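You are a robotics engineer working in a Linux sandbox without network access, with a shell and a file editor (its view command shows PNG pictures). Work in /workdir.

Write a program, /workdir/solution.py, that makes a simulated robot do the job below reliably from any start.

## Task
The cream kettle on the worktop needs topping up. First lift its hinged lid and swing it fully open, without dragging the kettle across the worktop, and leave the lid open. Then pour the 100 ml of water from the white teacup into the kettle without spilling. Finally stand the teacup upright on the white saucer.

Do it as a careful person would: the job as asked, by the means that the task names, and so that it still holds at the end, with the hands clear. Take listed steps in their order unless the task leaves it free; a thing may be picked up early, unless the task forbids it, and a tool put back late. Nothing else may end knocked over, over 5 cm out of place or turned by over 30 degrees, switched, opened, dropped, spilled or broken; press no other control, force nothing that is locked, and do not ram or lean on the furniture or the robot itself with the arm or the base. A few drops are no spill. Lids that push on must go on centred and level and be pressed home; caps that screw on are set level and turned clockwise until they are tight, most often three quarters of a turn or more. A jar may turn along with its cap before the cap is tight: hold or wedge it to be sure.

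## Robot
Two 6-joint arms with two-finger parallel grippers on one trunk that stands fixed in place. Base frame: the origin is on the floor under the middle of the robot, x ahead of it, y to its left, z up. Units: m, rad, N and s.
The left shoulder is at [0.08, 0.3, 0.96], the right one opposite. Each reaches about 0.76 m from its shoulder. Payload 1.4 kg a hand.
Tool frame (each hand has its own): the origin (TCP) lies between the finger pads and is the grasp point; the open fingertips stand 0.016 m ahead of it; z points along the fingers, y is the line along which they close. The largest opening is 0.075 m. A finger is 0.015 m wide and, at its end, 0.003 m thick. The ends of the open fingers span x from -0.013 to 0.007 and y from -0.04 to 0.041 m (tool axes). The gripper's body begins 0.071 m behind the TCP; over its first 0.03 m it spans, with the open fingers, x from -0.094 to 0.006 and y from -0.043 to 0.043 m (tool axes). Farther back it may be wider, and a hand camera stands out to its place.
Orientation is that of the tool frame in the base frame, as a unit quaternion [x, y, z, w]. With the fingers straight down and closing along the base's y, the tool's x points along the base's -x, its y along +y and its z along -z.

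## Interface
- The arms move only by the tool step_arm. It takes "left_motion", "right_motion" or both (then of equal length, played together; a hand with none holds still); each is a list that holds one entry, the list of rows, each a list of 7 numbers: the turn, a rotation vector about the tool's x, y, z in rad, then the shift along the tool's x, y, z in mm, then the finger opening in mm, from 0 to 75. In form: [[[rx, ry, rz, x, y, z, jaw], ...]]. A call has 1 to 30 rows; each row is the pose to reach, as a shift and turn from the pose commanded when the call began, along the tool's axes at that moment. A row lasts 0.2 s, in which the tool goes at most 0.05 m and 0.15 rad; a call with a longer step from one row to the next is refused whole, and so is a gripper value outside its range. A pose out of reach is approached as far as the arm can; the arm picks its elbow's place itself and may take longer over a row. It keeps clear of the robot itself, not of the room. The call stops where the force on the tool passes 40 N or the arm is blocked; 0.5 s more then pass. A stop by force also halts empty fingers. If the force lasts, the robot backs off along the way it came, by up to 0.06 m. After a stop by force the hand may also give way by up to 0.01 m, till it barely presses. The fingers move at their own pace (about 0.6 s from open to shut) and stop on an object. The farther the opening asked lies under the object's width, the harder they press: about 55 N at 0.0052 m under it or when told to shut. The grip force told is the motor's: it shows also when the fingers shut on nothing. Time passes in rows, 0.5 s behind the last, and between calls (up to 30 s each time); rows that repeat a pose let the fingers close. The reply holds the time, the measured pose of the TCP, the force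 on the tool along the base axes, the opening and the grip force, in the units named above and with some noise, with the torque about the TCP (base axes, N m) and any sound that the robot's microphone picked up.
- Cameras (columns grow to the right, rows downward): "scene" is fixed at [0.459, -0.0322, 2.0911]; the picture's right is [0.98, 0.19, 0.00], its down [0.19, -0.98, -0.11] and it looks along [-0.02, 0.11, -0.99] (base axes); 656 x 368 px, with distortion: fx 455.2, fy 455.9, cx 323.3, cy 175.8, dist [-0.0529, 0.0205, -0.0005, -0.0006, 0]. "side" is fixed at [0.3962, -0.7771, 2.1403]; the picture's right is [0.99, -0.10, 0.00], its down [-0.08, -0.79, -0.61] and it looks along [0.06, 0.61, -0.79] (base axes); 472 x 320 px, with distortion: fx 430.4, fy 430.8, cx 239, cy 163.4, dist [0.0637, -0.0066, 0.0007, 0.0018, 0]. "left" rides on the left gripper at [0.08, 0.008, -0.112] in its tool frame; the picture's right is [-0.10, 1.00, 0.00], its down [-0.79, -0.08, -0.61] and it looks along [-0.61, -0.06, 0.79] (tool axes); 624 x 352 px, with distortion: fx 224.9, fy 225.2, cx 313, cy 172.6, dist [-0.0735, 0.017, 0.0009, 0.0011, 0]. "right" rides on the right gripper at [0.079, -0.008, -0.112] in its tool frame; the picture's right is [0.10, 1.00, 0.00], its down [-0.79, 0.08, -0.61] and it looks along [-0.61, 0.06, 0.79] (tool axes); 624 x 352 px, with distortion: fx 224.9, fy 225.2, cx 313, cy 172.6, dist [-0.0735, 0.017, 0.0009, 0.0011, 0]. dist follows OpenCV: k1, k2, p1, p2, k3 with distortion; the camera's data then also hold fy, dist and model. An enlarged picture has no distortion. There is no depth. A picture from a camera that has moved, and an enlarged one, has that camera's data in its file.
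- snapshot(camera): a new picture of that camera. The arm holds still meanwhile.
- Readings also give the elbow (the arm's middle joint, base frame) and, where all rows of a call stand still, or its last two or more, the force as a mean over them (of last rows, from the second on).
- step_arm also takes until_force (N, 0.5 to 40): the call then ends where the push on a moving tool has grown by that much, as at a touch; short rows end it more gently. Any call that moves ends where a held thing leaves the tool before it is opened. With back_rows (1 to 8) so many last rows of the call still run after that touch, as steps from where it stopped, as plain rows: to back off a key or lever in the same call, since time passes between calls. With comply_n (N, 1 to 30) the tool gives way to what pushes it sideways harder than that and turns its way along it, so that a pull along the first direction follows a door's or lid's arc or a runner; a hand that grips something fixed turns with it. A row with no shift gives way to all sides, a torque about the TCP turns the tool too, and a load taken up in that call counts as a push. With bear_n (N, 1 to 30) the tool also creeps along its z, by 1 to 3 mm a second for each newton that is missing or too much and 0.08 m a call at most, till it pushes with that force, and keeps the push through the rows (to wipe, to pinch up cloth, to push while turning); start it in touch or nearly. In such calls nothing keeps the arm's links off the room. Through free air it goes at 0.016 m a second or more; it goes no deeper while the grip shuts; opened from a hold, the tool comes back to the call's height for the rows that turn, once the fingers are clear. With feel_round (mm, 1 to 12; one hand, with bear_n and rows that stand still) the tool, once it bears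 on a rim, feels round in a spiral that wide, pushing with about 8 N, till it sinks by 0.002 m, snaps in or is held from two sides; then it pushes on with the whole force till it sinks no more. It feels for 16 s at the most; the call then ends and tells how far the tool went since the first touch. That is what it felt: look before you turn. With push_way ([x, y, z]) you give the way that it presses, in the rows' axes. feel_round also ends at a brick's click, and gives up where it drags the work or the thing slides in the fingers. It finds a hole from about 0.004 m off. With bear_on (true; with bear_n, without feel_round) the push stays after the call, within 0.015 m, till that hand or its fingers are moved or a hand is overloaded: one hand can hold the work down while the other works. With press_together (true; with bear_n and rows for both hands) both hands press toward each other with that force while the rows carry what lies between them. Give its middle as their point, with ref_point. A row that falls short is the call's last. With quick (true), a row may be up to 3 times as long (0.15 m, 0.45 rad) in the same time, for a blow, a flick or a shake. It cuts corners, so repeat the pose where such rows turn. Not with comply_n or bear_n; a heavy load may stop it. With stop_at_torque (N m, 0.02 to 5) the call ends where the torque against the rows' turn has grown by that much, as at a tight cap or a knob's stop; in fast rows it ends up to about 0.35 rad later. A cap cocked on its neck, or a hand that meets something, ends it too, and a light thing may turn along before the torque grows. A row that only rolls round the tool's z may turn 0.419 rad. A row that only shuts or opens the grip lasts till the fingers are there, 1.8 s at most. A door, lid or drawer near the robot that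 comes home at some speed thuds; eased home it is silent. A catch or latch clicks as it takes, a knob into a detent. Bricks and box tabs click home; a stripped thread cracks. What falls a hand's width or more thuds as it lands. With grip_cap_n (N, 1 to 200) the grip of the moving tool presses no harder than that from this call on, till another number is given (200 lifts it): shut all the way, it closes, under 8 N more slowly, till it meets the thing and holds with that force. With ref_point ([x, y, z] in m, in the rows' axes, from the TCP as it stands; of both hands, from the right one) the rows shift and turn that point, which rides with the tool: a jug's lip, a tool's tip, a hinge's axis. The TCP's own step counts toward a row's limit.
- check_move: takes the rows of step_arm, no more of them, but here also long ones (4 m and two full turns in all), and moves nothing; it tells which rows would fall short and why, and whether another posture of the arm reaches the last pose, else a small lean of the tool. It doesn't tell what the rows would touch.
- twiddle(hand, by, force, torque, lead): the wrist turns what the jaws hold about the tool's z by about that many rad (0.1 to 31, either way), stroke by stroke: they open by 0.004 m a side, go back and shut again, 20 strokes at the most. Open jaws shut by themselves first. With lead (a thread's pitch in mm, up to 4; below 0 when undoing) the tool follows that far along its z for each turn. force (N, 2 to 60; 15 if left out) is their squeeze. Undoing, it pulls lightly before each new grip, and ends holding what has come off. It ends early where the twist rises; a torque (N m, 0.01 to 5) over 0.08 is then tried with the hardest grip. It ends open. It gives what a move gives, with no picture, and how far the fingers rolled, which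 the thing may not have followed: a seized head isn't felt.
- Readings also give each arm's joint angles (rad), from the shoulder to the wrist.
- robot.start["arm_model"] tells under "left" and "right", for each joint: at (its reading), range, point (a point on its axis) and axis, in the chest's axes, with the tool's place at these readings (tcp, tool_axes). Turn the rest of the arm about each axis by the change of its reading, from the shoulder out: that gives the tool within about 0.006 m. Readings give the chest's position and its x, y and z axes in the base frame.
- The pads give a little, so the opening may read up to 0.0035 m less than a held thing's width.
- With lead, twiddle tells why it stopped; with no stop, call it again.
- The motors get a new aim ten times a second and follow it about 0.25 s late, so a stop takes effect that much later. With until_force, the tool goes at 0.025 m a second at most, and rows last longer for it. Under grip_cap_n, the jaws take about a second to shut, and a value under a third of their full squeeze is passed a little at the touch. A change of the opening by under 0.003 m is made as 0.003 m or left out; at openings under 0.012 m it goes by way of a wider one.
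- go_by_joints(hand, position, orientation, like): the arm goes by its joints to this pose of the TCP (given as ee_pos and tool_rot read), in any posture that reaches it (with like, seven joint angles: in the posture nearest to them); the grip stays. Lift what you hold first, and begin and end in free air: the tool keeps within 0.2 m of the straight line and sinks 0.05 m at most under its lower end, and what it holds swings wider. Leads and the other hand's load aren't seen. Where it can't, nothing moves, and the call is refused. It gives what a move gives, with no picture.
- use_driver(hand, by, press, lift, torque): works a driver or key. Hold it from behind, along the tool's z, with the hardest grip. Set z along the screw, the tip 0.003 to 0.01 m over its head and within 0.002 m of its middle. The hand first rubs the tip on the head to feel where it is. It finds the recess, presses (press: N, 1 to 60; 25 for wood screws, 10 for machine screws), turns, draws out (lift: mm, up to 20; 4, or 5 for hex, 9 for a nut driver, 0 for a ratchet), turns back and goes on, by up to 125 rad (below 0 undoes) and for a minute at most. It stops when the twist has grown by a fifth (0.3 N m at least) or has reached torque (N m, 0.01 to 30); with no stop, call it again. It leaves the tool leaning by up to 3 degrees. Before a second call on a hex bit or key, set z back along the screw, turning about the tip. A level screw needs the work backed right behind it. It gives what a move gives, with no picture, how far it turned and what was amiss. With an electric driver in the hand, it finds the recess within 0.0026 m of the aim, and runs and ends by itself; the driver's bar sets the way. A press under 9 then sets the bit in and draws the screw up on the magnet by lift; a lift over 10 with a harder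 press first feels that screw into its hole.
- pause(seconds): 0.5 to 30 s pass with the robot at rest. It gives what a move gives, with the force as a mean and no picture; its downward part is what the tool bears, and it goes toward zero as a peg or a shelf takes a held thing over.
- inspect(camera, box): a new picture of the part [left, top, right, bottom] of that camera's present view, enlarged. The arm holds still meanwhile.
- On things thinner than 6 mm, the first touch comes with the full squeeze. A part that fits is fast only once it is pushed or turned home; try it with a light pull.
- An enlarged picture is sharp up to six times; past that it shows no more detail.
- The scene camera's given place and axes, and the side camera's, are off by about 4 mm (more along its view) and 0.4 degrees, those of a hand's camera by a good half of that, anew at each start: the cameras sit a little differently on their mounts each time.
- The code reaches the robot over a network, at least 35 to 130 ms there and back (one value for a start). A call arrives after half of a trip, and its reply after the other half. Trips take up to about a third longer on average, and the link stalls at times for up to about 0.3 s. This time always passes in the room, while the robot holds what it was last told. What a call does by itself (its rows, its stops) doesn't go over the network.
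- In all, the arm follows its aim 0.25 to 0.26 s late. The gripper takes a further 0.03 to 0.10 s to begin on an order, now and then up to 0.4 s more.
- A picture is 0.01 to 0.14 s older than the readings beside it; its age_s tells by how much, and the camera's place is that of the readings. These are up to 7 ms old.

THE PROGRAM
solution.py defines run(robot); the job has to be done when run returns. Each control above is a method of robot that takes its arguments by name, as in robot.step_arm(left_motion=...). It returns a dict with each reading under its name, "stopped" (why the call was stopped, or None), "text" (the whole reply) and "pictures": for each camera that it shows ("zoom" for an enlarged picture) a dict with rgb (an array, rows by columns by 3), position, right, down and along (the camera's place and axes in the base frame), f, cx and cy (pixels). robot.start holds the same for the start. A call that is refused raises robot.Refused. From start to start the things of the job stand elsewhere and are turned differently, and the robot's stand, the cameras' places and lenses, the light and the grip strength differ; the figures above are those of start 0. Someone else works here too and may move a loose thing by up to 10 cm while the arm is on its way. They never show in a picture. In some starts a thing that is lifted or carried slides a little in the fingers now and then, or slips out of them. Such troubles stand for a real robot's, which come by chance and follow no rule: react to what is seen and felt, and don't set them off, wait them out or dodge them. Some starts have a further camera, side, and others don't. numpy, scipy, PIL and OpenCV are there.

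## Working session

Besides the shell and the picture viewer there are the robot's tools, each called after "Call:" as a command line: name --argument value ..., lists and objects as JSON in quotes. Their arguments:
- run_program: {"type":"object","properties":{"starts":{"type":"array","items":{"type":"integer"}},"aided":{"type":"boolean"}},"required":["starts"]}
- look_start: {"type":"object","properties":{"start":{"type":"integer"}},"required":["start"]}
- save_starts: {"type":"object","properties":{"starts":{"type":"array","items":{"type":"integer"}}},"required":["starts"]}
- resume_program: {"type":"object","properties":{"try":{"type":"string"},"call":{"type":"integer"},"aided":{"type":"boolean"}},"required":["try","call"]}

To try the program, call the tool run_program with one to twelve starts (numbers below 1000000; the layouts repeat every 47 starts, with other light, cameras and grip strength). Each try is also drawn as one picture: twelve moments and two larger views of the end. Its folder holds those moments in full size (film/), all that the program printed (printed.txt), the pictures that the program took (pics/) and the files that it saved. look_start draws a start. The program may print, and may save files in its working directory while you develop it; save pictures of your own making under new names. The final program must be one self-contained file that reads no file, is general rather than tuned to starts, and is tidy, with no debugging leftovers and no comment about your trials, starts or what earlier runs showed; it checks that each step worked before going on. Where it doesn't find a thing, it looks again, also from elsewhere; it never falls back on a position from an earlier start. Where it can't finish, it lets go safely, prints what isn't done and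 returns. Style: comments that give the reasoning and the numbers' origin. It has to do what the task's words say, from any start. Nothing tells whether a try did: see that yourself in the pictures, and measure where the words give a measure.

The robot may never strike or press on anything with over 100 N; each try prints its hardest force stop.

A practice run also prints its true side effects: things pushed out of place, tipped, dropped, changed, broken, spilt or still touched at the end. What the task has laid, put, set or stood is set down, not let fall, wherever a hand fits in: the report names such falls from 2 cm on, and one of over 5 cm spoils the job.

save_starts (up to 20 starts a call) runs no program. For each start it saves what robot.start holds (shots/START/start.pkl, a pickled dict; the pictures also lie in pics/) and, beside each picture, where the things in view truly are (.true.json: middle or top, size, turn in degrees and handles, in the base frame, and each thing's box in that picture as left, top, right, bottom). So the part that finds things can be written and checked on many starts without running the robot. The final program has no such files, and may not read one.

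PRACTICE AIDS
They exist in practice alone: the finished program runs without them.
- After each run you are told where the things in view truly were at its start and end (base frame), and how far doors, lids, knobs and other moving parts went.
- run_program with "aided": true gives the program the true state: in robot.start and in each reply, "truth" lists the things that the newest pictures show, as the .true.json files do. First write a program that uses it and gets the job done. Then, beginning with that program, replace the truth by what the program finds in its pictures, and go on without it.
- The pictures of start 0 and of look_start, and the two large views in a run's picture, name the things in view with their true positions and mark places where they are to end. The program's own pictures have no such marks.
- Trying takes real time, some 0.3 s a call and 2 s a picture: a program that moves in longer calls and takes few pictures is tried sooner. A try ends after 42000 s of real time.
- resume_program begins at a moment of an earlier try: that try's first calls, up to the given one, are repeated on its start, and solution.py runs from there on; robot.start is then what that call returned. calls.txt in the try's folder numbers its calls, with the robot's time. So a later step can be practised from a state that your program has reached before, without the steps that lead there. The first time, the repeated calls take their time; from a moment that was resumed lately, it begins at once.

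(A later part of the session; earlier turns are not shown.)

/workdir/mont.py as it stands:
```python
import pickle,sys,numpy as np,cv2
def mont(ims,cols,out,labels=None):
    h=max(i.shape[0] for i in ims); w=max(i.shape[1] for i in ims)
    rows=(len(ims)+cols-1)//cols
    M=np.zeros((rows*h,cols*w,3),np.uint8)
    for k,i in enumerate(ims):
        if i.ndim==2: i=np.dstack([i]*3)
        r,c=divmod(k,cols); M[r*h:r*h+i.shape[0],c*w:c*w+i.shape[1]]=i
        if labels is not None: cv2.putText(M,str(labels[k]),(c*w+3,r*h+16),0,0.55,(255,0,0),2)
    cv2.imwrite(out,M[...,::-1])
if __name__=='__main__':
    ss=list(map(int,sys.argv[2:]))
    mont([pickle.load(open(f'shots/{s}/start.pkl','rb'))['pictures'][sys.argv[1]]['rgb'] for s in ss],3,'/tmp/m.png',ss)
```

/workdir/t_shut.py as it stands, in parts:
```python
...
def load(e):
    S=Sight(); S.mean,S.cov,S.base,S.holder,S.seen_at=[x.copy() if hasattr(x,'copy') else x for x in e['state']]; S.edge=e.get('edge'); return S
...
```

Call:
run_program --starts '[126,129,130,132,133,135,136,139,140,108,114]' --aided true

```text
start 126: the program ran to its end; ended at 429 s after 253 calls; force stops 0; side effects: none; picture: runs/068_start126/film.png
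truly, at the start (base frame, m): kettle lid middle [0.658, 0.047, 1.109], turned to -0.0 degrees (shut 0.0, open 82.0); teacup middle [0.64, 0.219, 0.941], turned -113.0 degrees; kettle middle [0.63, 0.048, 1.008], turned -180.0 degrees; saucer middle [0.491, -0.157, 0.92], turned 172.0 degrees; dishwasher power button middle [0.4, 0.27, 0.771], slid to -0.0 (shut 0.0, open 0.002); dishwasher program dial middle [0.391, 0.21, 0.777], turned to 0.0 degrees (shut 0.0, open 240.0); dishwasher start button middle [0.4, -0.07, 0.771], slid to -0.0 (shut 0.0, open 0.002); top right waiters' station drawer middle [0.626, -0.372, 0.788], slid to 0.0 (shut 0.0, open 0.475); kettle switch middle [0.606, 0.145, 0.932], turned to -0.0 degrees (shut 0.0, open 14.0); second right waiters' station drawer middle [0.626, -0.372, 0.642], slid to 0.0 (shut 0.0, open 0.475); kettle base middle [0.728, -0.219, 0.921], turned -90.0 degrees
truly, at the end (base frame, m): kettle lid middle [0.61, 0.047, 1.166], turned to 81.9 degrees (shut 0.0, open 82.0); teacup middle [0.486, -0.151, 0.947], turned 156.0 degrees; kettle middle [0.631, 0.048, 1.008], turned -180.0 degrees; saucer middle [0.491, -0.157, 0.92], turned 171.0 degrees; coffee machine pod lever middle [0.685, -0.6, 1.145], turned to -0.0 degrees (shut 0.0, open 95.0)
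truly, parts that move: kettle lid turns from 0 (shut) to 82 (open) degrees: -0 at the start, -0 to 81.9 on the way, 81.9 at the end; dishwasher power button slides from 0 (shut) to 2 (open) mm: -0 at the start, -0 to -0 on the way, -0 at the end; dishwasher program dial turns from 0 (shut) to 240 (open) degrees: 0 at the start, 0 to 0 on the way, 0 at the end; dishwasher start button slides from 0 (shut) to 2 (open) mm: -0 at the start, -0 to -0 on the way, -0 at the end; top right waiters' station drawer slides from 0 (shut) to 475 (open) mm: 0 at the start, 0 to 0 on the way, 0 at the end; kettle switch turns from 0 (shut) to 14 (open) degrees: -0 at the start, -0 to -0 on the way, 0 at the end; second right waiters' station drawer slides from 0 (shut) to 475 (open) mm: 0 at the start, 0 to 0 on the way, 0 at the end; coffee machine pod lever turns from 0 (shut) to 95 (open) degrees: -0 at the start, -0 to -0 on the way, -0 at the end
Done: the lid is open, the water is in the kettle and the cup stands on the saucer.

start 129: the program ran to its end; ended at 430 s after 242 calls; force stops 0; side effects: none; picture: runs/068_start129/film.png
truly, at the start (base frame, m): kettle lid middle [0.593, -0.076, 1.109], turned to -0.0 degrees (shut 0.0, open 82.0); teacup middle [0.654, 0.129, 0.941], turned -97.0 degrees; kettle middle [0.565, -0.077, 1.008], turned -176.0 degrees; saucer middle [0.46, -0.372, 0.92], turned -85.0 degrees; dishwasher start button middle [0.4, -0.17, 0.771], slid to -0.0 (shut 0.0, open 0.002); dishwasher power button middle [0.4, 0.17, 0.771], slid to -0.0 (shut 0.0, open 0.002); dishwasher program dial middle [0.391, 0.11, 0.777], turned to 0.0 degrees (shut 0.0, open 240.0); kettle switch middle [0.534, 0.018, 0.932],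 turned to -0.0 degrees (shut 0.0, open 14.0); top right waiters' station drawer middle [0.626, -0.472, 0.788], slid to 0.0 (shut 0.0, open 0.475); second right waiters' station drawer middle [0.626, -0.472, 0.642], slid to 0.0 (shut 0.0, open 0.475)
truly, at the end (base frame, m): kettle lid middle [0.544, -0.079, 1.166], turned to 82.0 degrees (shut 0.0, open 82.0); teacup middle [0.454, -0.375, 0.947], turned -159.0 degrees; kettle middle [0.566, -0.077, 1.008], turned -176.0 degrees; saucer middle [0.46, -0.372, 0.92], turned -85.0 degrees
truly, parts that move: kettle lid turns from 0 (shut) to 82 (open) degrees: -0 at the start, -0 to 82 on the way, 82 at the end; dishwasher start button slides from 0 (shut) to 2 (open) mm: -0 at the start, -0 to -0 on the way, -0 at the end; dishwasher power button slides from 0 (shut) to 2 (open) mm: -0 at the start, -0 to -0 on the way, -0 at the end; dishwasher program dial turns from 0 (shut) to 240 (open) degrees: 0 at the start, 0 to 0 on the way, 0 at the end; kettle switch turns from 0 (shut) to 14 (open) degrees: -0 at the start, -0 to -0 on the way, 0 at the end; top right waiters' station drawer slides from 0 (shut) to 475 (open) mm: 0 at the start, 0 to 0 on the way, 0 at the end; second right waiters' station drawer slides from 0 (shut) to 475 (open) mm: 0 at the start, 0 to 0 on the way, 0 at the end; washing-up liquid's pump slides from 0 (shut) to 15 (open) mm: -0 at the start, -0 to -0 on the way, -0 at the end
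Done: the lid is open, the water is in the kettle and the cup stands on the saucer.

start 130: the program ran to its end; ended at 410 s after 240 calls; force stops 0; side effects: none; picture: runs/068_start130/film.png
truly, at the start (base frame, m): kettle lid middle [0.643, 0.042, 1.109], turned to -0.0 degrees (shut 0.0, open 82.0); teacup middle [0.529, 0.212, 0.941], turned 0.0 degrees; kettle middle [0.657, 0.018, 1.008], turned -59.0 degrees; saucer middle [0.495, -0.247, 0.92], turned 90.0 degrees; dishwasher power button middle [0.4, 0.27, 0.771], slid to -0.0 (shut 0.0, open 0.002); dishwasher program dial middle [0.391, 0.21, 0.777], turned to 0.0 degrees (shut 0.0, open 240.0); dishwasher start button middle [0.4, -0.07, 0.771], slid to -0.0 (shut 0.0, open 0.002); top right waiters' station drawer middle [0.626, -0.372, 0.788], slid to 0.0 (shut 0.0, open 0.475); kettle switch middle [0.587, -0.053, 0.932], turned to -0.0 degrees (shut 0.0, open 14.0); second right waiters' station drawer middle [0.626, -0.372, 0.642], slid to 0.0 (shut 0.0, open 0.475); kettle base middle [0.728, -0.275, 0.921], turned -90.0 degrees
truly, at the end (base frame, m): kettle lid middle [0.671, -0.001, 1.166], turned to 81.9 degrees (shut 0.0, open 82.0); teacup middle [0.483, -0.254, 0.947], turned -150.0 degrees; kettle middle [0.66, 0.018, 1.008], turned -59.0 degrees; saucer middle [0.495, -0.247, 0.92], turned 90.0 degrees; coffee machine pod lever middle [0.685, -0.6, 1.145], turned to -0.0 degrees (shut 0.0, open 95.0)
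truly, parts that move: kettle lid turns from 0 (shut) to 82 (open) degrees: -0 at the start, -0 to 81.9 on the way, 81.9 at the end; dishwasher power button slides from 0 (shut) to 2 (open) mm: -0 at the start, -0 to -0 on the way, -0 at the end; dishwasher program dial turns from 0 (shut) to 240 (open) degrees: 0 at the start, 0 to 0 on the way, 0 at the end; dishwasher start button slides from 0 (shut) to 2 (open) mm: -0 at the start, -0 to -0 on the way, -0 at the end; top right waiters' station drawer slides from 0 (shut) to 475 (open) mm: 0 at the start, 0 to 0 on the way, 0 at the end; kettle switch turns from 0 (shut) to 14 (open) degrees: -0 at the start, -0 to -0 on the way, 0 at the end; second right waiters' station drawer slides from 0 (shut) to 475 (open) mm: 0 at the start, 0 to 0 on the way, 0 at the end; coffee machine pod lever turns from 0 (shut) to 95 (open) degrees: -0 at the start, -0 to -0 on the way, -0 at the end
Done: the lid is open, the water is in the kettle and the cup stands on the saucer.

start 132: the program ran to its end; ended at 587 s after 338 calls; force stops 0; side effects: none; picture: runs/068_start132/film.png
truly, at the start (base frame, m): kettle lid middle [0.52, -0.125, 1.109], turned to -0.0 degrees (shut 0.0, open 82.0); teacup middle [0.521, 0.11, 0.941], turned -68.0 degrees; kettle middle [0.492, -0.129, 1.008], turned -171.0 degrees; saucer middle [0.46, -0.367, 0.92], turned 130.0 degrees; dishwasher power button middle [0.4, 0.22, 0.771], slid to -0.0 (shut 0.0, open 0.002); dishwasher program dial middle [0.391, 0.16, 0.777], turned to 0.0 degrees (shut 0.0, open 240.0); dishwasher start button middle [0.4, -0.12, 0.771], slid to -0.0 (shut 0.0, open 0.002); kettle switch middle [0.454, -0.037, 0.932],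 turned to -0.0 degrees (shut 0.0, open 14.0); top right waiters' station drawer middle [0.626, -0.422, 0.788], slid to 0.0 (shut 0.0, open 0.475); second right waiters' station drawer middle [0.626, -0.422, 0.642], slid to 0.0 (shut 0.0, open 0.475); kettle base middle [0.728, -0.346, 0.921], turned -90.0 degrees
truly, at the end (base frame, m): kettle lid middle [0.471, -0.14, 1.166], turned to 82.0 degrees (shut 0.0, open 82.0); teacup middle [0.453, -0.359, 0.947], turned 143.0 degrees; kettle middle [0.492, -0.136, 1.008], turned -171.0 degrees; saucer middle [0.46, -0.367, 0.92], turned 130.0 degrees
truly, parts that move: kettle lid turns from 0 (shut) to 82 (open) degrees: -0 at the start, -0 to 82 on the way, 82 at the end; dishwasher power button slides from 0 (shut) to 2 (open) mm: -0 at the start, -0 to -0 on the way, -0 at the end; dishwasher program dial turns from 0 (shut) to 240 (open) degrees: 0 at the start, 0 to 0 on the way, 0 at the end; dishwasher start button slides from 0 (shut) to 2 (open) mm: -0 at the start, -0 to -0 on the way, -0 at the end; kettle switch turns from 0 (shut) to 14 (open) degrees: -0 at the start, -0 to -0 on the way, 0 at the end; top right waiters' station drawer slides from 0 (shut) to 475 (open) mm: 0 at the start, 0 to 0 on the way, 0 at the end; second right waiters' station drawer slides from 0 (shut) to 475 (open) mm: 0 at the start, 0 to 0 on the way, 0 at the end; coffee machine pod lever turns from 0 (shut) to 95 (open) degrees: -0 at the start, -0 to -0 on the way, -0 at the end
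Setback: the arm stopped (stopped in row 5 (left hand): the held thing left the tool; the commanded pose is now the measured one)
Done: the lid is open, the water is in the kettle and the cup stands on the saucer.

start 133: the program ran to its end; ended at 424 s after 251 calls; force stops 0; side effects: none; picture: runs/068_start133/film.png
truly, at the start (base frame, m): kettle lid middle [0.708, 0.07, 1.109], turned to -0.0 degrees (shut 0.0, open 82.0); teacup middle [0.511, 0.305, 0.941], turned -22.0 degrees; kettle middle [0.692, 0.047, 1.008], turned -123.0 degrees; saucer middle [0.505, -0.183, 0.92], turned 91.0 degrees; dishwasher power button middle [0.4, 0.27, 0.771], slid to -0.0 (shut 0.0, open 0.002); dishwasher program dial middle [0.391, 0.21, 0.777], turned to 0.0 degrees (shut 0.0, open 240.0); dishwasher start button middle [0.4, -0.07, 0.771], slid to -0.0 (shut 0.0, open 0.002); top right waiters' station drawer middle [0.626, -0.372, 0.788], slid to 0.0 (shut 0.0, open 0.475); kettle switch middle [0.598, 0.079, 0.932], turned to -0.0 degrees (shut 0.0, open 14.0); second right waiters' station drawer middle [0.626, -0.372, 0.642], slid to 0.0 (shut 0.0, open 0.475); kettle base middle [0.728, -0.291, 0.921], turned -90.0 degrees
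truly, at the end (base frame, m): kettle lid middle [0.68, 0.028, 1.166], turned to 82.0 degrees (shut 0.0, open 82.0); teacup middle [0.497, -0.181, 0.947], turned 160.0 degrees; kettle middle [0.692, 0.046, 1.008], turned -123.0 degrees; saucer middle [0.505, -0.183, 0.92], turned 91.0 degrees; coffee machine pod lever middle [0.685, -0.6, 1.145], turned to -0.0 degrees (shut 0.0, open 95.0)
truly, parts that move: kettle lid turns from 0 (shut) to 82 (open) degrees: -0 at the start, -0 to 82 on the way, 82 at the end; dishwasher power button slides from 0 (shut) to 2 (open) mm: -0 at the start, -0 to -0 on the way, -0 at the end; dishwasher program dial turns from 0 (shut) to 240 (open) degrees: 0 at the start, 0 to 0 on the way, 0 at the end; dishwasher start button slides from 0 (shut) to 2 (open) mm: -0 at the start, -0 to -0 on the way, -0 at the end; top right waiters' station drawer slides from 0 (shut) to 475 (open) mm: 0 at the start, 0 to 0 on the way, 0 at the end; kettle switch turns from 0 (shut) to 14 (open) degrees: -0 at the start, -0 to -0 on the way, 0 at the end; second right waiters' station drawer slides from 0 (shut) to 475 (open) mm: 0 at the start, 0 to 0 on the way, 0 at the end; coffee machine pod lever turns from 0 (shut) to 95 (open) degrees: -0 at the start, -0 to -0 on the way, -0 at the end
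Done: the lid is open, the water is in the kettle and the cup stands on the saucer.

start 135: the program ran to its end; ended at 470 s after 278 calls; force stops 0; side effects: none; picture: runs/068_start135/film.png
truly, at the start (base frame, m): kettle lid middle [0.568, 0.052, 1.109], turned to -0.0 degrees (shut 0.0, open 82.0); teacup middle [0.583, 0.218, 0.941], turned 3.0 degrees; kettle middle [0.596, 0.051, 1.008], turned -2.0 degrees; saucer middle [0.449, -0.27, 0.92], turned 103.0 degrees; dishwasher power button middle [0.4, 0.27, 0.771], slid to -0.0 (shut 0.0, open 0.002); dishwasher program dial middle [0.391, 0.21, 0.777], turned to 0.0 degrees (shut 0.0, open 240.0); dishwasher start button middle [0.4, -0.07, 0.771], slid to -0.0 (shut 0.0, open 0.002); top right waiters' station drawer middle [0.626, -0.372, 0.788], slid to 0.0 (shut 0.0, open 0.475); second right waiters' station drawer middle [0.626, -0.372, 0.642], slid to 0.0 (shut 0.0, open 0.475); kettle base middle [0.728, -0.285, 0.921], turned -90.0 degrees
truly, at the end (base frame, m): kettle lid middle [0.62, 0.053, 1.166], turned to 81.9 degrees (shut 0.0, open 82.0); teacup middle [0.438, -0.282, 0.947], turned -134.0 degrees; kettle middle [0.598, 0.053, 1.008], turned -1.0 degrees; saucer middle [0.449, -0.27, 0.92], turned 103.0 degrees; coffee machine pod lever middle [0.685, -0.6, 1.145], turned to -0.0 degrees (shut 0.0, open 95.0)
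truly, parts that move: kettle lid turns from 0 (shut) to 82 (open) degrees: -0 at the start, -0 to 81.9 on the way, 81.9 at the end; dishwasher power button slides from 0 (shut) to 2 (open) mm: -0 at the start, -0 to -0 on the way, -0 at the end; dishwasher program dial turns from 0 (shut) to 240 (open) degrees: 0 at the start, 0 to 0 on the way, 0 at the end; dishwasher start button slides from 0 (shut) to 2 (open) mm: -0 at the start, -0 to -0 on the way, -0 at the end; top right waiters' station drawer slides from 0 (shut) to 475 (open) mm: 0 at the start, 0 to 0 on the way, 0 at the end; second right waiters' station drawer slides from 0 (shut) to 475 (open) mm: 0 at the start, 0 to 0 on the way, 0 at the end; coffee machine pod lever turns from 0 (shut) to 95 (open) degrees: -0 at the start, -0 to -0 on the way, -0 at the end; kettle switch turns from 0 (shut) to 14 (open) degrees: -0 at the start, -0 to -0 on the way, 0 at the end
Done: the lid is open, the water is in the kettle and the cup stands on the saucer.

start 136: the program ran to its end; ended at 400 s after 235 calls; force stops 0; side effects: none; picture: runs/068_start136/film.png
truly, at the start (base frame, m): kettle lid middle [0.621, -0.026, 1.109], turned to -0.0 degrees (shut 0.0, open 82.0); teacup middle [0.588, 0.292, 0.941], turned 124.0 degrees; kettle middle [0.641, -0.007, 1.008], turned 45.0 degrees; saucer middle [0.481, -0.346, 0.92], turned 166.0 degrees; dishwasher power button middle [0.35, 0.17, 0.771], slid to -0.0 (shut 0.0, open 0.002); dishwasher program dial middle [0.341, 0.11, 0.777], turned to 0.0 degrees (shut 0.0, open 240.0); dishwasher start button middle [0.35, -0.17, 0.771], slid to -0.0 (shut 0.0, open 0.002); top right waiters' station drawer middle [0.576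, -0.472, 0.788], slid to 0.0 (shut 0.0, open 0.475)
truly, at the end (base frame, m): kettle lid middle [0.652, 0.015, 1.166], turned to 81.9 degrees (shut 0.0, open 82.0); teacup middle [0.469, -0.346, 0.947], turned -161.0 degrees; kettle middle [0.637, -0.002, 1.008], turned 47.0 degrees; saucer middle [0.481, -0.346, 0.92], turned 166.0 degrees; coffee machine pod lever middle [0.635, -0.7, 1.145], turned to -0.0 degrees (shut 0.0, open 95.0)
truly, parts that move: kettle lid turns from 0 (shut) to 82 (open) degrees: -0 at the start, -0 to 82 on the way, 81.9 at the end; dishwasher power button slides from 0 (shut) to 2 (open) mm: -0 at the start, -0 to -0 on the way, -0 at the end; dishwasher program dial turns from 0 (shut) to 240 (open) degrees: 0 at the start, 0 to 0 on the way, 0 at the end; dishwasher start button slides from 0 (shut) to 2 (open) mm: -0 at the start, -0 to -0 on the way, -0 at the end; top right waiters' station drawer slides from 0 (shut) to 475 (open) mm: 0 at the start, 0 to 0 on the way, 0 at the end; coffee machine pod lever turns from 0 (shut) to 95 (open) degrees: -0 at the start, -0 to -0 on the way, -0 at the end; kettle switch turns from 0 (shut) to 14 (open) degrees: -0 at the start, -0 to -0 on the way, 0 at the end; socket switch turns from -7 (shut) to 7 (open) degrees: -7 at the start, -7 to -7 on the way, -7 at the end
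Done: the lid is open, the water is in the kettle and the cup stands on the saucer.

start 139: the program ran to its end; ended at 409 s after 245 calls; force stops 0; side effects: none; picture: runs/068_start139/film.png
truly, at the start (base frame, m): kettle lid middle [0.658, 0.025, 1.109], turned to -0.0 degrees (shut 0.0, open 82.0); teacup middle [0.662, 0.235, 0.941], turned -42.0 degrees; kettle middle [0.652, -0.003, 1.008], turned -100.0 degrees; saucer middle [0.533, -0.298, 0.92], turned -14.0 degrees; dishwasher power button middle [0.4, 0.22, 0.771], slid to -0.0 (shut 0.0, open 0.002); dishwasher program dial middle [0.391, 0.16, 0.777], turned to 0.0 degrees (shut 0.0, open 240.0); dishwasher start button middle [0.4, -0.12, 0.771], slid to -0.0 (shut 0.0, open 0.002); top right waiters' station drawer middle [0.626, -0.422, 0.788], slid to 0.0 (shut 0.0, open 0.475); kettle switch middle [0.553, -0.009, 0.932], turned to -0.0 degrees (shut 0.0, open 14.0); second right waiters' station drawer middle [0.626, -0.422, 0.642], slid to 0.0 (shut 0.0, open 0.475); kettle base middle [0.728, -0.274, 0.921], turned -90.0 degrees
truly, at the end (base frame, m): kettle lid middle [0.649, -0.025, 1.166], turned to 81.8 degrees (shut 0.0, open 82.0); teacup middle [0.525, -0.301, 0.947], turned -180.0 degrees; kettle middle [0.653, -0.004, 1.008], turned -101.0 degrees; saucer middle [0.533, -0.298, 0.92], turned -14.0 degrees
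truly, parts that move: kettle lid turns from 0 (shut) to 82 (open) degrees: -0 at the start, -0 to 81.8 on the way, 81.8 at the end; dishwasher power button slides from 0 (shut) to 2 (open) mm: -0 at the start, -0 to -0 on the way, -0 at the end; dishwasher program dial turns from 0 (shut) to 240 (open) degrees: 0 at the start, 0 to 0 on the way, 0 at the end; dishwasher start button slides from 0 (shut) to 2 (open) mm: -0 at the start, -0 to -0 on the way, -0 at the end; top right waiters' station drawer slides from 0 (shut) to 475 (open) mm: 0 at the start, 0 to 0 on the way, 0 at the end; kettle switch turns from 0 (shut) to 14 (open) degrees: -0 at the start, -0 to -0 on the way, 0 at the end; second right waiters' station drawer slides from 0 (shut) to 475 (open) mm: 0 at the start, 0 to 0 on the way, 0 at the end; coffee machine pod lever turns from 0 (shut) to 95 (open) degrees: -0 at the start, -0 to -0 on the way, -0 at the end
Done: the lid is open, the water is in the kettle and the cup stands on the saucer.

start 140: the program ran to its end; ended at 423 s after 257 calls; force stops 0; side effects: none; picture: runs/068_start140/film.png
truly, at the start (base frame, m): kettle lid middle [0.667, 0.036, 1.109], turned to -0.0 degrees (shut 0.0, open 82.0); teacup middle [0.619, 0.317, 0.941], turned -93.0 degrees; kettle middle [0.684, 0.058, 1.008], turned 53.0 degrees; saucer middle [0.479, -0.197, 0.92], turned -173.0 degrees; dishwasher power button middle [0.4, 0.27, 0.771], slid to -0.0 (shut 0.0, open 0.002); dishwasher program dial middle [0.391, 0.21, 0.777], turned to 0.0 degrees (shut 0.0, open 240.0); dishwasher start button middle [0.4, -0.07, 0.771], slid to -0.0 (shut 0.0, open 0.002); top right waiters' station drawer middle [0.626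, -0.372, 0.788], slid to 0.0 (shut 0.0, open 0.475); second right waiters' station drawer middle [0.626, -0.372, 0.642], slid to 0.0 (shut 0.0, open 0.475); kettle base middle [0.728, -0.273, 0.921], turned -90.0 degrees
truly, at the end (base frame, m): kettle lid middle [0.695, 0.083, 1.166], turned to 82.0 degrees (shut 0.0, open 82.0); teacup middle [0.473, -0.196, 0.947], turned 177.0 degrees; kettle middle [0.683, 0.064, 1.008], turned 57.0 degrees; saucer middle [0.479, -0.197, 0.92], turned -173.0 degrees; coffee machine pod lever middle [0.685, -0.6, 1.145], turned to -0.0 degrees (shut 0.0, open 95.0)
truly, parts that move: kettle lid turns from 0 (shut) to 82 (open) degrees: -0 at the start, -0 to 82 on the way, 82 at the end; dishwasher power button slides from 0 (shut) to 2 (open) mm: -0 at the start, -0 to -0 on the way, -0 at the end; dishwasher program dial turns from 0 (shut) to 240 (open) degrees: 0 at the start, 0 to 0 on the way, 0 at the end; dishwasher start button slides from 0 (shut) to 2 (open) mm: -0 at the start, -0 to -0 on the way, -0 at the end; top right waiters' station drawer slides from 0 (shut) to 475 (open) mm: 0 at the start, 0 to 0 on the way, 0 at the end; second right waiters' station drawer slides from 0 (shut) to 475 (open) mm: 0 at the start, 0 to 0 on the way, 0 at the end; coffee machine pod lever turns from 0 (shut) to 95 (open) degrees: -0 at the start, -0 to -0 on the way, -0 at the end; kettle switch turns from 0 (shut) to 14 (open) degrees: -0 at the start, -0 to -0 on the way, 0 at the end
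Done: the lid is open, the water is in the kettle and the cup stands on the saucer.

start 108: the program ran to its end; ended at 424 s after 242 calls; force stops 0; side effects: none; picture: runs/068_start108/film.png
truly, at the start (base frame, m): kettle lid middle [0.662, 0.083, 1.109], turned to -0.0 degrees (shut 0.0, open 82.0); teacup middle [0.517, 0.38, 0.941], turned 114.0 degrees; kettle middle [0.643, 0.104, 1.008], turned 134.0 degrees; saucer middle [0.425, -0.195, 0.92], turned 75.0 degrees; dishwasher program dial middle [0.341, 0.31, 0.777], turned to 0.0 degrees (shut 0.0, open 240.0); dishwasher power button middle [0.35, 0.37, 0.771], slid to -0.0 (shut 0.0, open 0.002); milk jug middle [0.493, -0.72, 0.96], turned -120.0 degrees; dishwasher start button middle [0.35, 0.03, 0.771], slid to -0.0 (shut 0.0, open 0.002); coffee machine pod lever middle [0.635, -0.5, 1.145], turned to -0.0 degrees (shut 0.0, open 95.0); kettle switch middle [0.696, 0.188, 0.932], turned to -0.0 degrees (shut 0.0, open 14.0)
truly, at the end (base frame, m): kettle lid middle [0.626, 0.119, 1.166], turned to 81.8 degrees (shut 0.0, open 82.0); teacup middle [0.413, -0.203, 0.947], turned -138.0 degrees; kettle middle [0.642, 0.104, 1.008], turned 136.0 degrees; saucer middle [0.425, -0.195, 0.92], turned 75.0 degrees; milk jug middle [0.493, -0.72, 0.96], turned -120.0 degrees; coffee machine pod lever middle [0.635, -0.5, 1.145], turned to -0.0 degrees (shut 0.0, open 95.0); sugar bowl lid middle [0.513, -0.87, 0.986], turned -180.0 degrees; dishwasher program dial middle [0.341, 0.31, 0.777], turned to 0.0 degrees (shut 0.0, open 240.0)
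truly, parts that move: kettle lid turns from 0 (shut) to 82 (open) degrees: -0 at the start, -0 to 82 on the way, 81.8 at the end; dishwasher program dial turns from 0 (shut) to 240 (open) degrees: 0 at the start, 0 to 0 on the way, 0 at the end; dishwasher power button slides from 0 (shut) to 2 (open) mm: -0 at the start, -0 to -0 on the way, -0 at the end; dishwasher start button slides from 0 (shut) to 2 (open) mm: -0 at the start, -0 to -0 on the way, -0 at the end; coffee machine pod lever turns from 0 (shut) to 95 (open) degrees: -0 at the start, -0 to -0 on the way, -0 at the end; kettle switch turns from 0 (shut) to 14 (open) degrees: -0 at the start, -0 to -0 on the way, 0 at the end; top right waiters' station drawer slides from 0 (shut) to 475 (open) mm: 0 at the start, 0 to 0 on the way, 0 at the end; socket switch turns from -7 (shut) to 7 (open) degrees: -7 at the start, -7 to -7 on the way, -7 at the end
Done: the lid is open, the water is in the kettle and the cup stands on the saucer.

start 114: the program ran to its end; ended at 485 s after 281 calls; force stops 0; side effects: none; picture: runs/068_start114/film.png
truly, at the start (base frame, m): kettle lid middle [0.672, 0.058, 1.109], turned to -0.0 degrees (shut 0.0, open 82.0); teacup middle [0.554, 0.261, 0.941], turned 1.0 degrees; kettle middle [0.669, 0.086, 1.008], turned 98.0 degrees; saucer middle [0.447, -0.135, 0.92], turned -123.0 degrees; dishwasher program dial middle [0.341, 0.31, 0.777], turned to 0.0 degrees (shut 0.0, open 240.0); dishwasher power button middle [0.35, 0.37, 0.771], slid to -0.0 (shut 0.0, open 0.002); dishwasher start button middle [0.35, 0.03, 0.771], slid to -0.0 (shut 0.0, open 0.002); coffee machine pod lever middle [0.635, -0.5, 1.145], turned to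 -0.0 degrees (shut 0.0, open 95.0); milk jug middle [0.548, -0.754, 0.96], turned -120.0 degrees
truly, at the end (base frame, m): kettle lid middle [0.662, 0.111, 1.166], turned to 82.0 degrees (shut 0.0, open 82.0); teacup middle [0.435, -0.134, 0.947], turned 171.0 degrees; kettle middle [0.666, 0.09, 1.008], turned 99.0 degrees; saucer middle [0.447, -0.135, 0.92], turned -123.0 degrees; coffee machine pod lever middle [0.635, -0.5, 1.145], turned to -0.0 degrees (shut 0.0, open 95.0); milk jug middle [0.548, -0.754, 0.96], turned -120.0 degrees; dishwasher program dial middle [0.341, 0.31, 0.777], turned to 0.0 degrees (shut 0.0, open 240.0)
truly, parts that move: kettle lid turns from 0 (shut) to 82 (open) degrees: -0 at the start, -0 to 82 on the way, 82 at the end; dishwasher program dial turns from 0 (shut) to 240 (open) degrees: 0 at the start, 0 to 0 on the way, 0 at the end; dishwasher power button slides from 0 (shut) to 2 (open) mm: -0 at the start, -0 to -0 on the way, -0 at the end; dishwasher start button slides from 0 (shut) to 2 (open) mm: -0 at the start, -0 to -0 on the way, -0 at the end; coffee machine pod lever turns from 0 (shut) to 95 (open) degrees: -0 at the start, -0 to -0 on the way, -0 at the end; kettle switch turns from 0 (shut) to 14 (open) degrees: -0 at the start, -0 to -0 on the way, 0 at the end; top right waiters' station drawer slides from 0 (shut) to 475 (open) mm: 0 at the start, 0 to 0 on the way, 0 at the end; coffee machine brew button slides from 0 (shut) to 2 (open) mm: -0 at the start, -0 to -0 on the way, -0 at the end
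Setback: the fingers missed the cup
Setback: the fingers missed the cup
Done: the lid is open, the water is in the kettle and the cup stands on the saucer.
```

```bash
cd /workdir && for r in runs/068_*; do echo $r $(grep -h "water" $r/trace.txt | tr -s ' '); done; echo; grep -n -B22 -A14 "RAISED" runs/068_start132/trace.txt | cut -c1-175 | head -70
```

```text
runs/068_start108 210 water 82 [0.489]
runs/068_start114 250 water 104 [0.027]
runs/068_start126 219 water 81 [1.85]
runs/068_start129 212 water 82 [0.525]
runs/068_start130 208 water 81 [-1.573]
runs/068_start132 302 water 105 [-0.439]
runs/068_start133 218 water 82 [2.044]
runs/068_start135 246 water 87 [1.32]
runs/068_start136 203 water 82 [0.363]
runs/068_start139 216 water 85 [1.236]
runs/068_start140 220 water 82 [1.905]

65- 71     knob w23 a2.7 [-11  -4 221] [ 89   4 176] roll 3 TRUE lid 0.1 piv [0.463, -0.136, 1.109] tilt 0 yaw -171.0
66- 73     knob w23 a7.3 [ -9  -2 227] [ 88   5 177] roll 5 TRUE lid 4.8 piv [0.464, -0.136, 1.109] tilt 0 yaw -171.0
67- 74    clear_hands
68- 77     lean right [0. 0. 3.] [ 0.6 -0.6  1.8]
69- 81   find kettle
70- 82    fit 30 scene kettle 0.81/963 lid 0.95/384 z2.2 LID 2.3/2.9 [0.464, -0.137, 1.109]
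71- 82    fit 30 scene kettle 0.81/948 lid 0.94/377 z2.2 LID 2.2/2.9 [0.464, -0.137, 1.109]
72- 83    fit 31 side kettle 0.84/1212 lid 0.71/192 z0.8 LID 2.3/2.9 [0.464, -0.137, 1.109]
73- 83    fit 31 side kettle 0.85/1212 lid 0.71/192 z0.7 LID 2.3/2.9 [0.464, -0.137, 1.109]
74- 83    = [ 0.527 -0.123  0.91 ] -172
75- 83   plan ('left', array([105.008,  80.006,  -0.   ]), '82', [])
76- 83   reach left kettle
77- 85    fit 32 left kettle 0.57/492 lid 0.50/274 z2.2 LID 2.2/2.9 [0.464, -0.137, 1.109] CUP err [ 2.  4. -0.] tilt 0/0
78- 87    fit 33 left kettle 0.66/605 lid 0.47/185 z2.0 LID 2.4/2.9 [0.464, -0.137, 1.109] CUP err [ 2.  4. -0.] tilt 0/0
79- 89    fit 34 left kettle 0.71/612 lid 0.55/216 z1.5 LID 2.7/2.9 [0.464, -0.137, 1.109] CUP err [ 2.  4. -0.] tilt 0/0
80- 91    fit 35 left kettle 0.71/617 lid 0.66/229 z0.9 LID 2.8/2.9 [0.464, -0.137, 1.109] CUP err [ 2.  4. -0.] tilt 0/0
81- 93    fit 36 left kettle 0.81/536 lid 0.84/176 z0.9 LID 2.8/2.9 [0.464, -0.137, 1.109] CUP err [ 2.  4. -0.] tilt 0/0
82-101    settle [2, 1, 2] [1, -1, 1] [0, -3, -5] [1, -2, -5] [0, 0, -5] [-1, 1, -2] [-2, 0, 5] [-1, 1, 5]
83-101    = [ 0.7 -0.8  5.4]
84-103   knob w22 a6.5 [-12  -6 229] [332 381 208] roll 3 TRUE lid 2.9 piv [0.464, -0.137, 1.109] tilt 0 yaw -172.0
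85-103   swing left
86-111       ! ['stopped in row 5 (left hand): the held thing left the tool; the commanded pose is now the measured one']
87:111    RAISED Setback('the arm stopped (stopped in row 5 (left hand): the held thing left the tool; the commanded pose is now the measured one)')
88:111   RAISED Setback('the arm stopped (stopped in row 5 (left hand): the held thing left the tool; the commanded pose is now the measured one)')
89-111  clear_hands
90-114  open_lid
91-114   find kettle
92-115    fit 37 scene kettle 0.82/961 lid 0.94/381 z0.4 LID 2.8/2.9 [0.464, -0.137, 1.109]
93-115    fit 37 scene kettle 0.82/971 lid 0.94/390 z0.4 LID 2.8/2.9 [0.464, -0.137, 1.109]
94-116    fit 38 side kettle 0.82/1219 lid 0.67/192 z0.5 LID 2.8/2.9 [0.464, -0.137, 1.109]
95-116    fit 38 side kettle 0.82/1212 lid 0.67/192 z0.5 LID 2.8/2.9 [0.464, -0.137, 1.109]
96-116    = [ 0.527 -0.123  0.91 ] -172
97-118   shows_lid_open
98-118    fit 39 scene kettle 0.81/956 lid 0.94/384 z0.6 LID 2.4/2.9 [0.464, -0.137, 1.109]
99-118    fit 40 side kettle 0.83/1222 lid 0.65/209 z0.5 LID 2.1/2.9 [0.464, -0.137, 1.109]
100-118    fit 39 scene kettle 0.56/696 lid 0.00/183 z0.1 LID 82.0/2.9 [0.464, -0.137, 1.109]
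101-118    fit 40 side kettle 0.73/1198 lid 0.09/188 z0.5 LID 82.5/2.9 [0.464, -0.137, 1.109]
102-118    = False
```

```bash
cd /workdir && grep -n -A200 "take_cup" runs/068_start114/trace.txt | grep -v "marks" | cut -c1-160 | head -75
```

```text
111:115   take_cup
112-115    reach left cup
113-118     fit 47 left  z0.0 LID 83.7/82.0 [0.662, 0.119, 1.109] CUP err [-0.  8. -0.] tilt 0/0
114-118     fit 47 left  z0.0 CUP err [-0.  8. -0.] tilt 0/0
115-120     fit 48 left cup 0.68/236 handle 0.00/8 z1.0 LID 83.7/82.0 [0.662, 0.119, 1.109] CUP err [-1.  7. -0.] tilt 0/0
117-122     fit 49 left cup 0.77/360 kettle 0.87/691 z2.3 LID 83.7/82.0 [0.662, 0.119, 1.109] CUP err [-1.  9. -0.] tilt 0/0
119-125     fit 50 left cup 0.56/456 kettle 0.91/696 z1.8 LID 83.7/82.0 [0.662, 0.119, 1.109] CUP err [-0.  9. -0.] tilt 0/0
121-127     fit 51 left cup 0.60/428 kettle 0.89/690 z0.9 LID 83.7/82.0 [0.662, 0.119, 1.109] CUP err [ 1.  9. -0.] tilt 0/0
123-130     = [ 0.3  0.  -1. ]
124-132    lean left [0.  0.  1.8] [ 0.9 -1.1  1.6]
125-135    fit 52 left cup 0.67/396 z1.5 CUP err [-0.  8.  2.] tilt 3/4
126-135    fit 52 left cup 0.42/412 z1.8 CUP err [-4.  3. -4.] tilt 7/4
127-135    fit 52 left cup 0.43/420 z1.2 CUP err [-4.  2. -6.] tilt 9/4
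128-137    fit 53 left cup 0.68/388 z0.7 CUP err [-0.  9.  3.] tilt 1/2
129-137    fit 53 left cup 0.67/380 z0.6 CUP err [0. 9. 3.] tilt 2/2
130-137    fit 53 left cup 0.68/388 z0.4 CUP err [-1.  8.  4.] tilt 2/2
131-137    = ((np.float64(5.5037864716449745), 'left', 9, np.int64(9), np.False_), 0.0065, array([0.001, 0.001, 0.001, 0.058, 0.014, 0.007]))
132-137   put_cup
133-139    fit 54 left cup 0.87/300 z2.0 CUP err [-1.  7.  2.] tilt 2/3
134-139    fit 54 left cup 0.84/304 z1.5 CUP err [-0.  5.  1.] tilt 2/3
135-139    fit 54 left cup 0.84/304 z1.1 CUP err [-0.  5.  1.] tilt 2/3
136-141    fit 55 left cup 0.70/308 z1.2 CUP err [-2.  7.  1.] tilt 2/4
137-141    fit 55 left cup 0.65/312 z1.3 CUP err [-3.  3. -1.] tilt 4/4
138-141    fit 55 left cup 0.70/304 z0.7 CUP err [-3.  2. -1.] tilt 4/4
139-145    fit 56 left cup 0.64/312 z1.0 CUP err [-0.  7.  2.] tilt 0/1
140-145    fit 56 left cup 0.53/292 z2.6 CUP err [ 1. 15.  4.] tilt 17/1
141-145    fit 56 left cup 0.62/308 z0.5 CUP err [-0.  6.  2.] tilt 1/1
142-148    lower_and_release left
143-149     lean left [-0.  -0.  -0.6] [ 0.4  0.4 -3.2]
144-150     lean left [-0.  -0.  -0.6] [ 1.1 -0.  -0.1]
145-151     lean left [-0.  -0.  -0.6] [-0.4  0.5 -1.1]
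146-152     lean left [-0.  -0.  -0.6] [ 0.1  0.3 -0.2]
147-155    = [0.389 0.101 0.91 ] -133
148-155   find kettle
149-156    fit 57 scene kettle 0.81/1066 lid 0.50/266 z0.3 LID 83.7/82.0 [0.662, 0.119, 1.109]
150-156    fit 57 scene kettle 0.82/1065 lid 0.56/265 z0.3 LID 83.7/82.0 [0.662, 0.119, 1.109]
151-157    fit 58 side kettle 0.81/897 lid 0.68/141 z0.8 LID 83.8/82.0 [0.662, 0.119, 1.109]
152-157    fit 58 side kettle 0.80/900 lid 0.68/141 z0.8 LID 83.8/82.0 [0.662, 0.119, 1.109]
153-157    = [0.67  0.067 0.91 ] 99
154-157   find saucer
155-158    fit 59 scene saucer 1.00/600 z0.3
156-159    fit 60 side saucer 0.96/600 z0.6
157-159    = [ 0.447 -0.128  0.91 ] -0
158-159   find cup
159-160    fit 61 scene cup 0.72/708 handle 0.41/156 z1.3 CUP err [-2.  7. -0.] tilt 0/0
160-161    fit 62 side cup 0.63/600 handle 0.28/100 z1.6 CUP err [-2.  8. -0.] tilt 0/0
163-161    = [0.389 0.099 0.91 ] -138
164:161   take_cup
165-161    reach right cup
166-164     fit 63 right cup 0.78/128 kettle 0.94/596 saucer 0.43/328 lid 1.00/40 z1.8 LID 83.8/82.0 [0.662, 0.119, 1.109] CUP err [-3.  8. -0.] tilt 0/0
168-166     fit 64 right cup 0.54/444 kettle 0.79/614 saucer 0.67/376 handle 0.51/148 lid 0.71/68 z1.9 LID 83.7/82.0 [0.662, 0.119, 1.109] CUP err [-2.  9. -0.]
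170-168     fit 65 right cup 0.62/368 kettle 0.81/720 saucer 0.65/228 handle 0.80/120 lid 0.43/28 z1.5 LID 83.7/82.0 [0.662, 0.119, 1.109] CUP err [-1.  9. -0.]
172-172     fit 66 right cup 0.67/372 kettle 0.70/744 saucer 0.80/200 handle 0.76/132 lid 0.44/36 z2.1 LID 83.7/82.0 [0.662, 0.119, 1.109] CUP err [-2.  9. -0.]
174-174     fit 67 right cup 0.58/388 kettle 0.69/720 saucer 0.79/116 handle 0.57/148 lid 0.40/40 z1.0 LID 83.7/82.0 [0.662, 0.119, 1.109] CUP err [-2.  9. -0.]
176-175     = [-0.1 -0.2  0.4]
177-176    RAISED Setback('the fingers missed the cup')
178-176   RAISED Setback('the fingers missed the cup')
179-176  clear_hands
180-179  pour
181-179   find kettle
182-180    fit 68 scene kettle 0.81/1065 lid 0.54/261 z0.2 LID 83.7/82.0 [0.662, 0.119, 1.109]
183-180    fit 68 scene kettle 0.81/1062 lid 0.53/258 z0.2 LID 83.7/82.0 [0.662, 0.119, 1.109]
184-181    fit 69 side kettle 0.82/897 lid 0.68/141 z0.8 LID 83.8/82.0 [0.662, 0.119, 1.109]
185-181    fit 69 side kettle 0.81/897 lid 0.68/141 z0.8 LID 83.8/82.0 [0.662, 0.119, 1.109]
186-181    = [0.67  0.068 0.91 ] 99
187-181   find saucer
188-182    fit 70 scene saucer 1.00/600 z0.3
189-183    fit 71 side saucer 0.99/600 z0.6
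190-183    = [ 0.447 -0.127  0.91 ] -0
191-183   find cup
192-184    fit 72 scene cup 0.75/708 handle 0.47/160 z1.6 CUP err [-2.  6. -0.] tilt 0/0
193-185    fit 73 side cup 0.61/600 handle 0.16/100 z1.4 CUP err [-1.  7. -0.] tilt 0/0
196-185    = [0.39  0.099 0.91 ] -134
197:185   take_cup
198-185    reach right cup
```

```bash
cd /workdir && sed -n 197,300p runs/068_start114/trace.txt | grep -v marks | grep -E "reach|RAISED|=|take_cup|right cup|settle" | cut -c1-150 | head -40; sed -n 174,180p runs/068_start114/calls.txt | cut -c1-300; python - <<'E'
import pickle
L=pickle.load(open('runs/068_start114/log.pkl','rb'))
for i in range(63,95): print(i,L[i]['cam'],L[i]['jaws']['right'],end='; ')
E
```

```text
185   take_cup
185    reach right cup
187     fit 74 right cup 0.74/136 kettle 0.92/568 saucer 0.27/312 lid 1.00/32 z1.3 LID 83.7/82.0 [0.662, 0.119, 1.109] CUP err [-2.  7. -0.] tilt 0/0
187     fit 74 right cup 0.76/136 kettle 0.92/572 lid 1.00/32 z1.3 LID 83.7/82.0 [0.662, 0.119, 1.109] CUP err [-2.  7. -0.] tilt 0/0
189     fit 75 right cup 0.50/428 kettle 0.83/592 saucer 0.68/380 handle 0.46/140 lid 0.82/68 z1.7 LID 83.7/82.0 [0.662, 0.119, 1.109] CUP err [-2.  9
191     fit 76 right cup 0.73/368 kettle 0.77/756 saucer 0.82/220 handle 0.76/116 lid 0.40/40 z1.6 LID 83.7/82.0 [0.662, 0.119, 1.109] CUP err [-2.  9
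195     fit 77 right cup 0.67/380 kettle 0.69/788 saucer 0.90/164 handle 0.71/136 lid 0.40/40 z2.0 LID 83.7/82.0 [0.662, 0.119, 1.109] CUP err [-1.  9
197     fit 78 right cup 0.57/400 kettle 0.66/744 saucer 0.58/104 handle 0.64/156 lid 0.40/40 z0.8 LID 83.7/82.0 [0.662, 0.119, 1.109] CUP err [-2.  9
198     = [ 0.1 -0.2 -0. ]
199    RAISED Setback('the fingers missed the cup')
199   RAISED Setback('the fingers missed the cup')
204    = [0.67  0.068 0.91 ] 99
206    = [ 0.447 -0.127  0.91 ] -0
208    = [0.391 0.098 0.91 ] -129
208   take_cup
208    reach right cup
210     fit 85 right cup 0.68/112 kettle 0.92/584 saucer 0.35/308 lid 1.00/44 z1.1 LID 83.7/82.0 [0.662, 0.119, 1.109] CUP err [-2.  7. -0.] tilt 0/0
210     fit 85 right cup 0.64/112 kettle 0.93/580 lid 1.00/44 z1.2 LID 83.7/82.0 [0.662, 0.119, 1.109] CUP err [-1.  7. -0.] tilt 0/0
212     fit 86 right cup 0.58/424 kettle 0.83/576 saucer 0.74/372 handle 0.64/144 lid 0.81/64 z1.7 LID 83.7/82.0 [0.662, 0.119, 1.109] CUP err [-2.  8
214     fit 87 right cup 0.62/372 kettle 0.70/796 saucer 0.75/240 handle 0.70/120 lid 0.69/52 z0.7 LID 83.7/82.0 [0.662, 0.119, 1.109] CUP err [-1.  9
217     fit 88 right cup 0.62/376 kettle 0.67/805 saucer 0.86/176 handle 0.76/132 lid 0.43/56 z0.7 LID 83.7/82.0 [0.662, 0.119, 1.109] CUP err [-1.  9
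219     fit 89 right cup 0.50/392 kettle 0.65/800 saucer 0.67/96 handle 0.53/152 lid 0.38/52 z1.1 LID 83.7/82.0 [0.662, 0.119, 1.109] CUP err [-2.  9.
220     = [0.2 0.6 0.1]
224    fit 90 right cup 0.57/420 handle 0.49/148 z2.8 CUP err [-1. 10.  2.] tilt 0/12
224    fit 90 right cup 0.63/404 handle 0.62/128 z1.3 CUP err [-1. 10.  2.] tilt 7/12
224    fit 90 right cup 0.62/408 handle 0.61/132 z1.0 CUP err [-1. 10.  2.] tilt 7/12
227    fit 91 right cup 0.42/384 handle 0.64/112 z0.6 CUP err [-1. 12.  7.] tilt 0/11
227    fit 91 right cup 0.53/396 handle 0.59/116 z0.6 CUP err [-1. 11.  5.] tilt 4/11
227    fit 91 right cup 0.47/380 handle 0.59/108 z0.5 CUP err [-0. 13.  6.] tilt 2/11
227    = ((np.float64(3.48329439708537), 'right', 2, np.int64(0), np.True_), 0.0112, array([ 0.009,  0.002, -0.011,  0.002, -0.179,  0.019]))
229    fit 92 right cup 0.68/292 handle 0.73/120 z0.7 CUP err [2. 8. 6.] tilt 7/9
229    fit 92 right cup 0.67/292 handle 0.73/120 z0.6 CUP err [2. 8. 6.] tilt 7/9
229    fit 92 right cup 0.78/288 handle 0.83/116 z0.5 CUP err [3. 8. 6.] tilt 7/9
231    fit 93 right cup 0.50/404 handle 0.57/120 z1.5 CUP err [ 2. 10.  4.] tilt 15/15
231    fit 93 right cup 0.55/396 handle 0.61/112 z1.3 CUP err [-1.  8.  3.] tilt 14/15
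231    fit 93 right cup 0.68/416 handle 0.58/124 z1.1 CUP err [-2.  7.  2.] tilt 14/15
233    fit 94 right cup 0.62/364 handle 0.69/128 z0.5 CUP err [-2.  7.  4.] tilt 15/19
233    fit 94 right cup 0.62/376 handle 0.79/132 z1.0 CUP err [-3.  6.  2.] tilt 16/19
233    fit 94 right cup 0.64/352 handle 0.66/116 z1.0 CUP err [-3.  7.  4.] tilt 17/19
238    fit 97 right cup 0.52/360 handle 0.65/124 z0.5 CUP err [-5.  7. -1.] tilt 16/19
174 299.8 s snapshot
175 302.9 s step_arm
176 304.9 s step_arm
177 306.9 s step_arm
178 309.1 s step_arm
179 313.9 s step_arm
180 313.9 s inspect
63 right 0.0359; 64 right 0.0359; 65 right 0.0359; 66 right 0.0359; 67 right 0.0359; 68 scene 0.0359; 69 side 0.0359; 70 scene 0.0359; 71 side 0.0359; 72 scene 0.0359; 73 side 0.0359; 74 right 0.0359; 75 right 0.0359; 76 right 0.0359; 77 right 0.0359; 78 right 0.0359; 79 scene 0.0361; 80 side 0.0361; 81 scene 0.0361; 82 side 0.0361; 83 scene 0.0361; 84 side 0.0361; 85 right 0.0361; 86 right 0.0361; 87 right 0.0361; 88 right 0.0361; 89 right 0.0361; 90 right 0.0114; 91 right 0.0112; 92 right 0.0112; 93 right 0.0112; 94 right 0.0112; 
```

```bash
cd /workdir && python show.py 068_start114 66 67 77 78 -s2 -t=cup -w2
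```

```text
{'cup': (0.69, 376), 'handle': (0.79, 136)} lid 83.7
{'cup': (0.6, 400), 'handle': (0.62, 156)} lid 83.7
{'cup': (0.69, 376), 'handle': (0.73, 132)} lid 83.7
{'cup': (0.56, 392), 'handle': (0.57, 148)} lid 83.7
```

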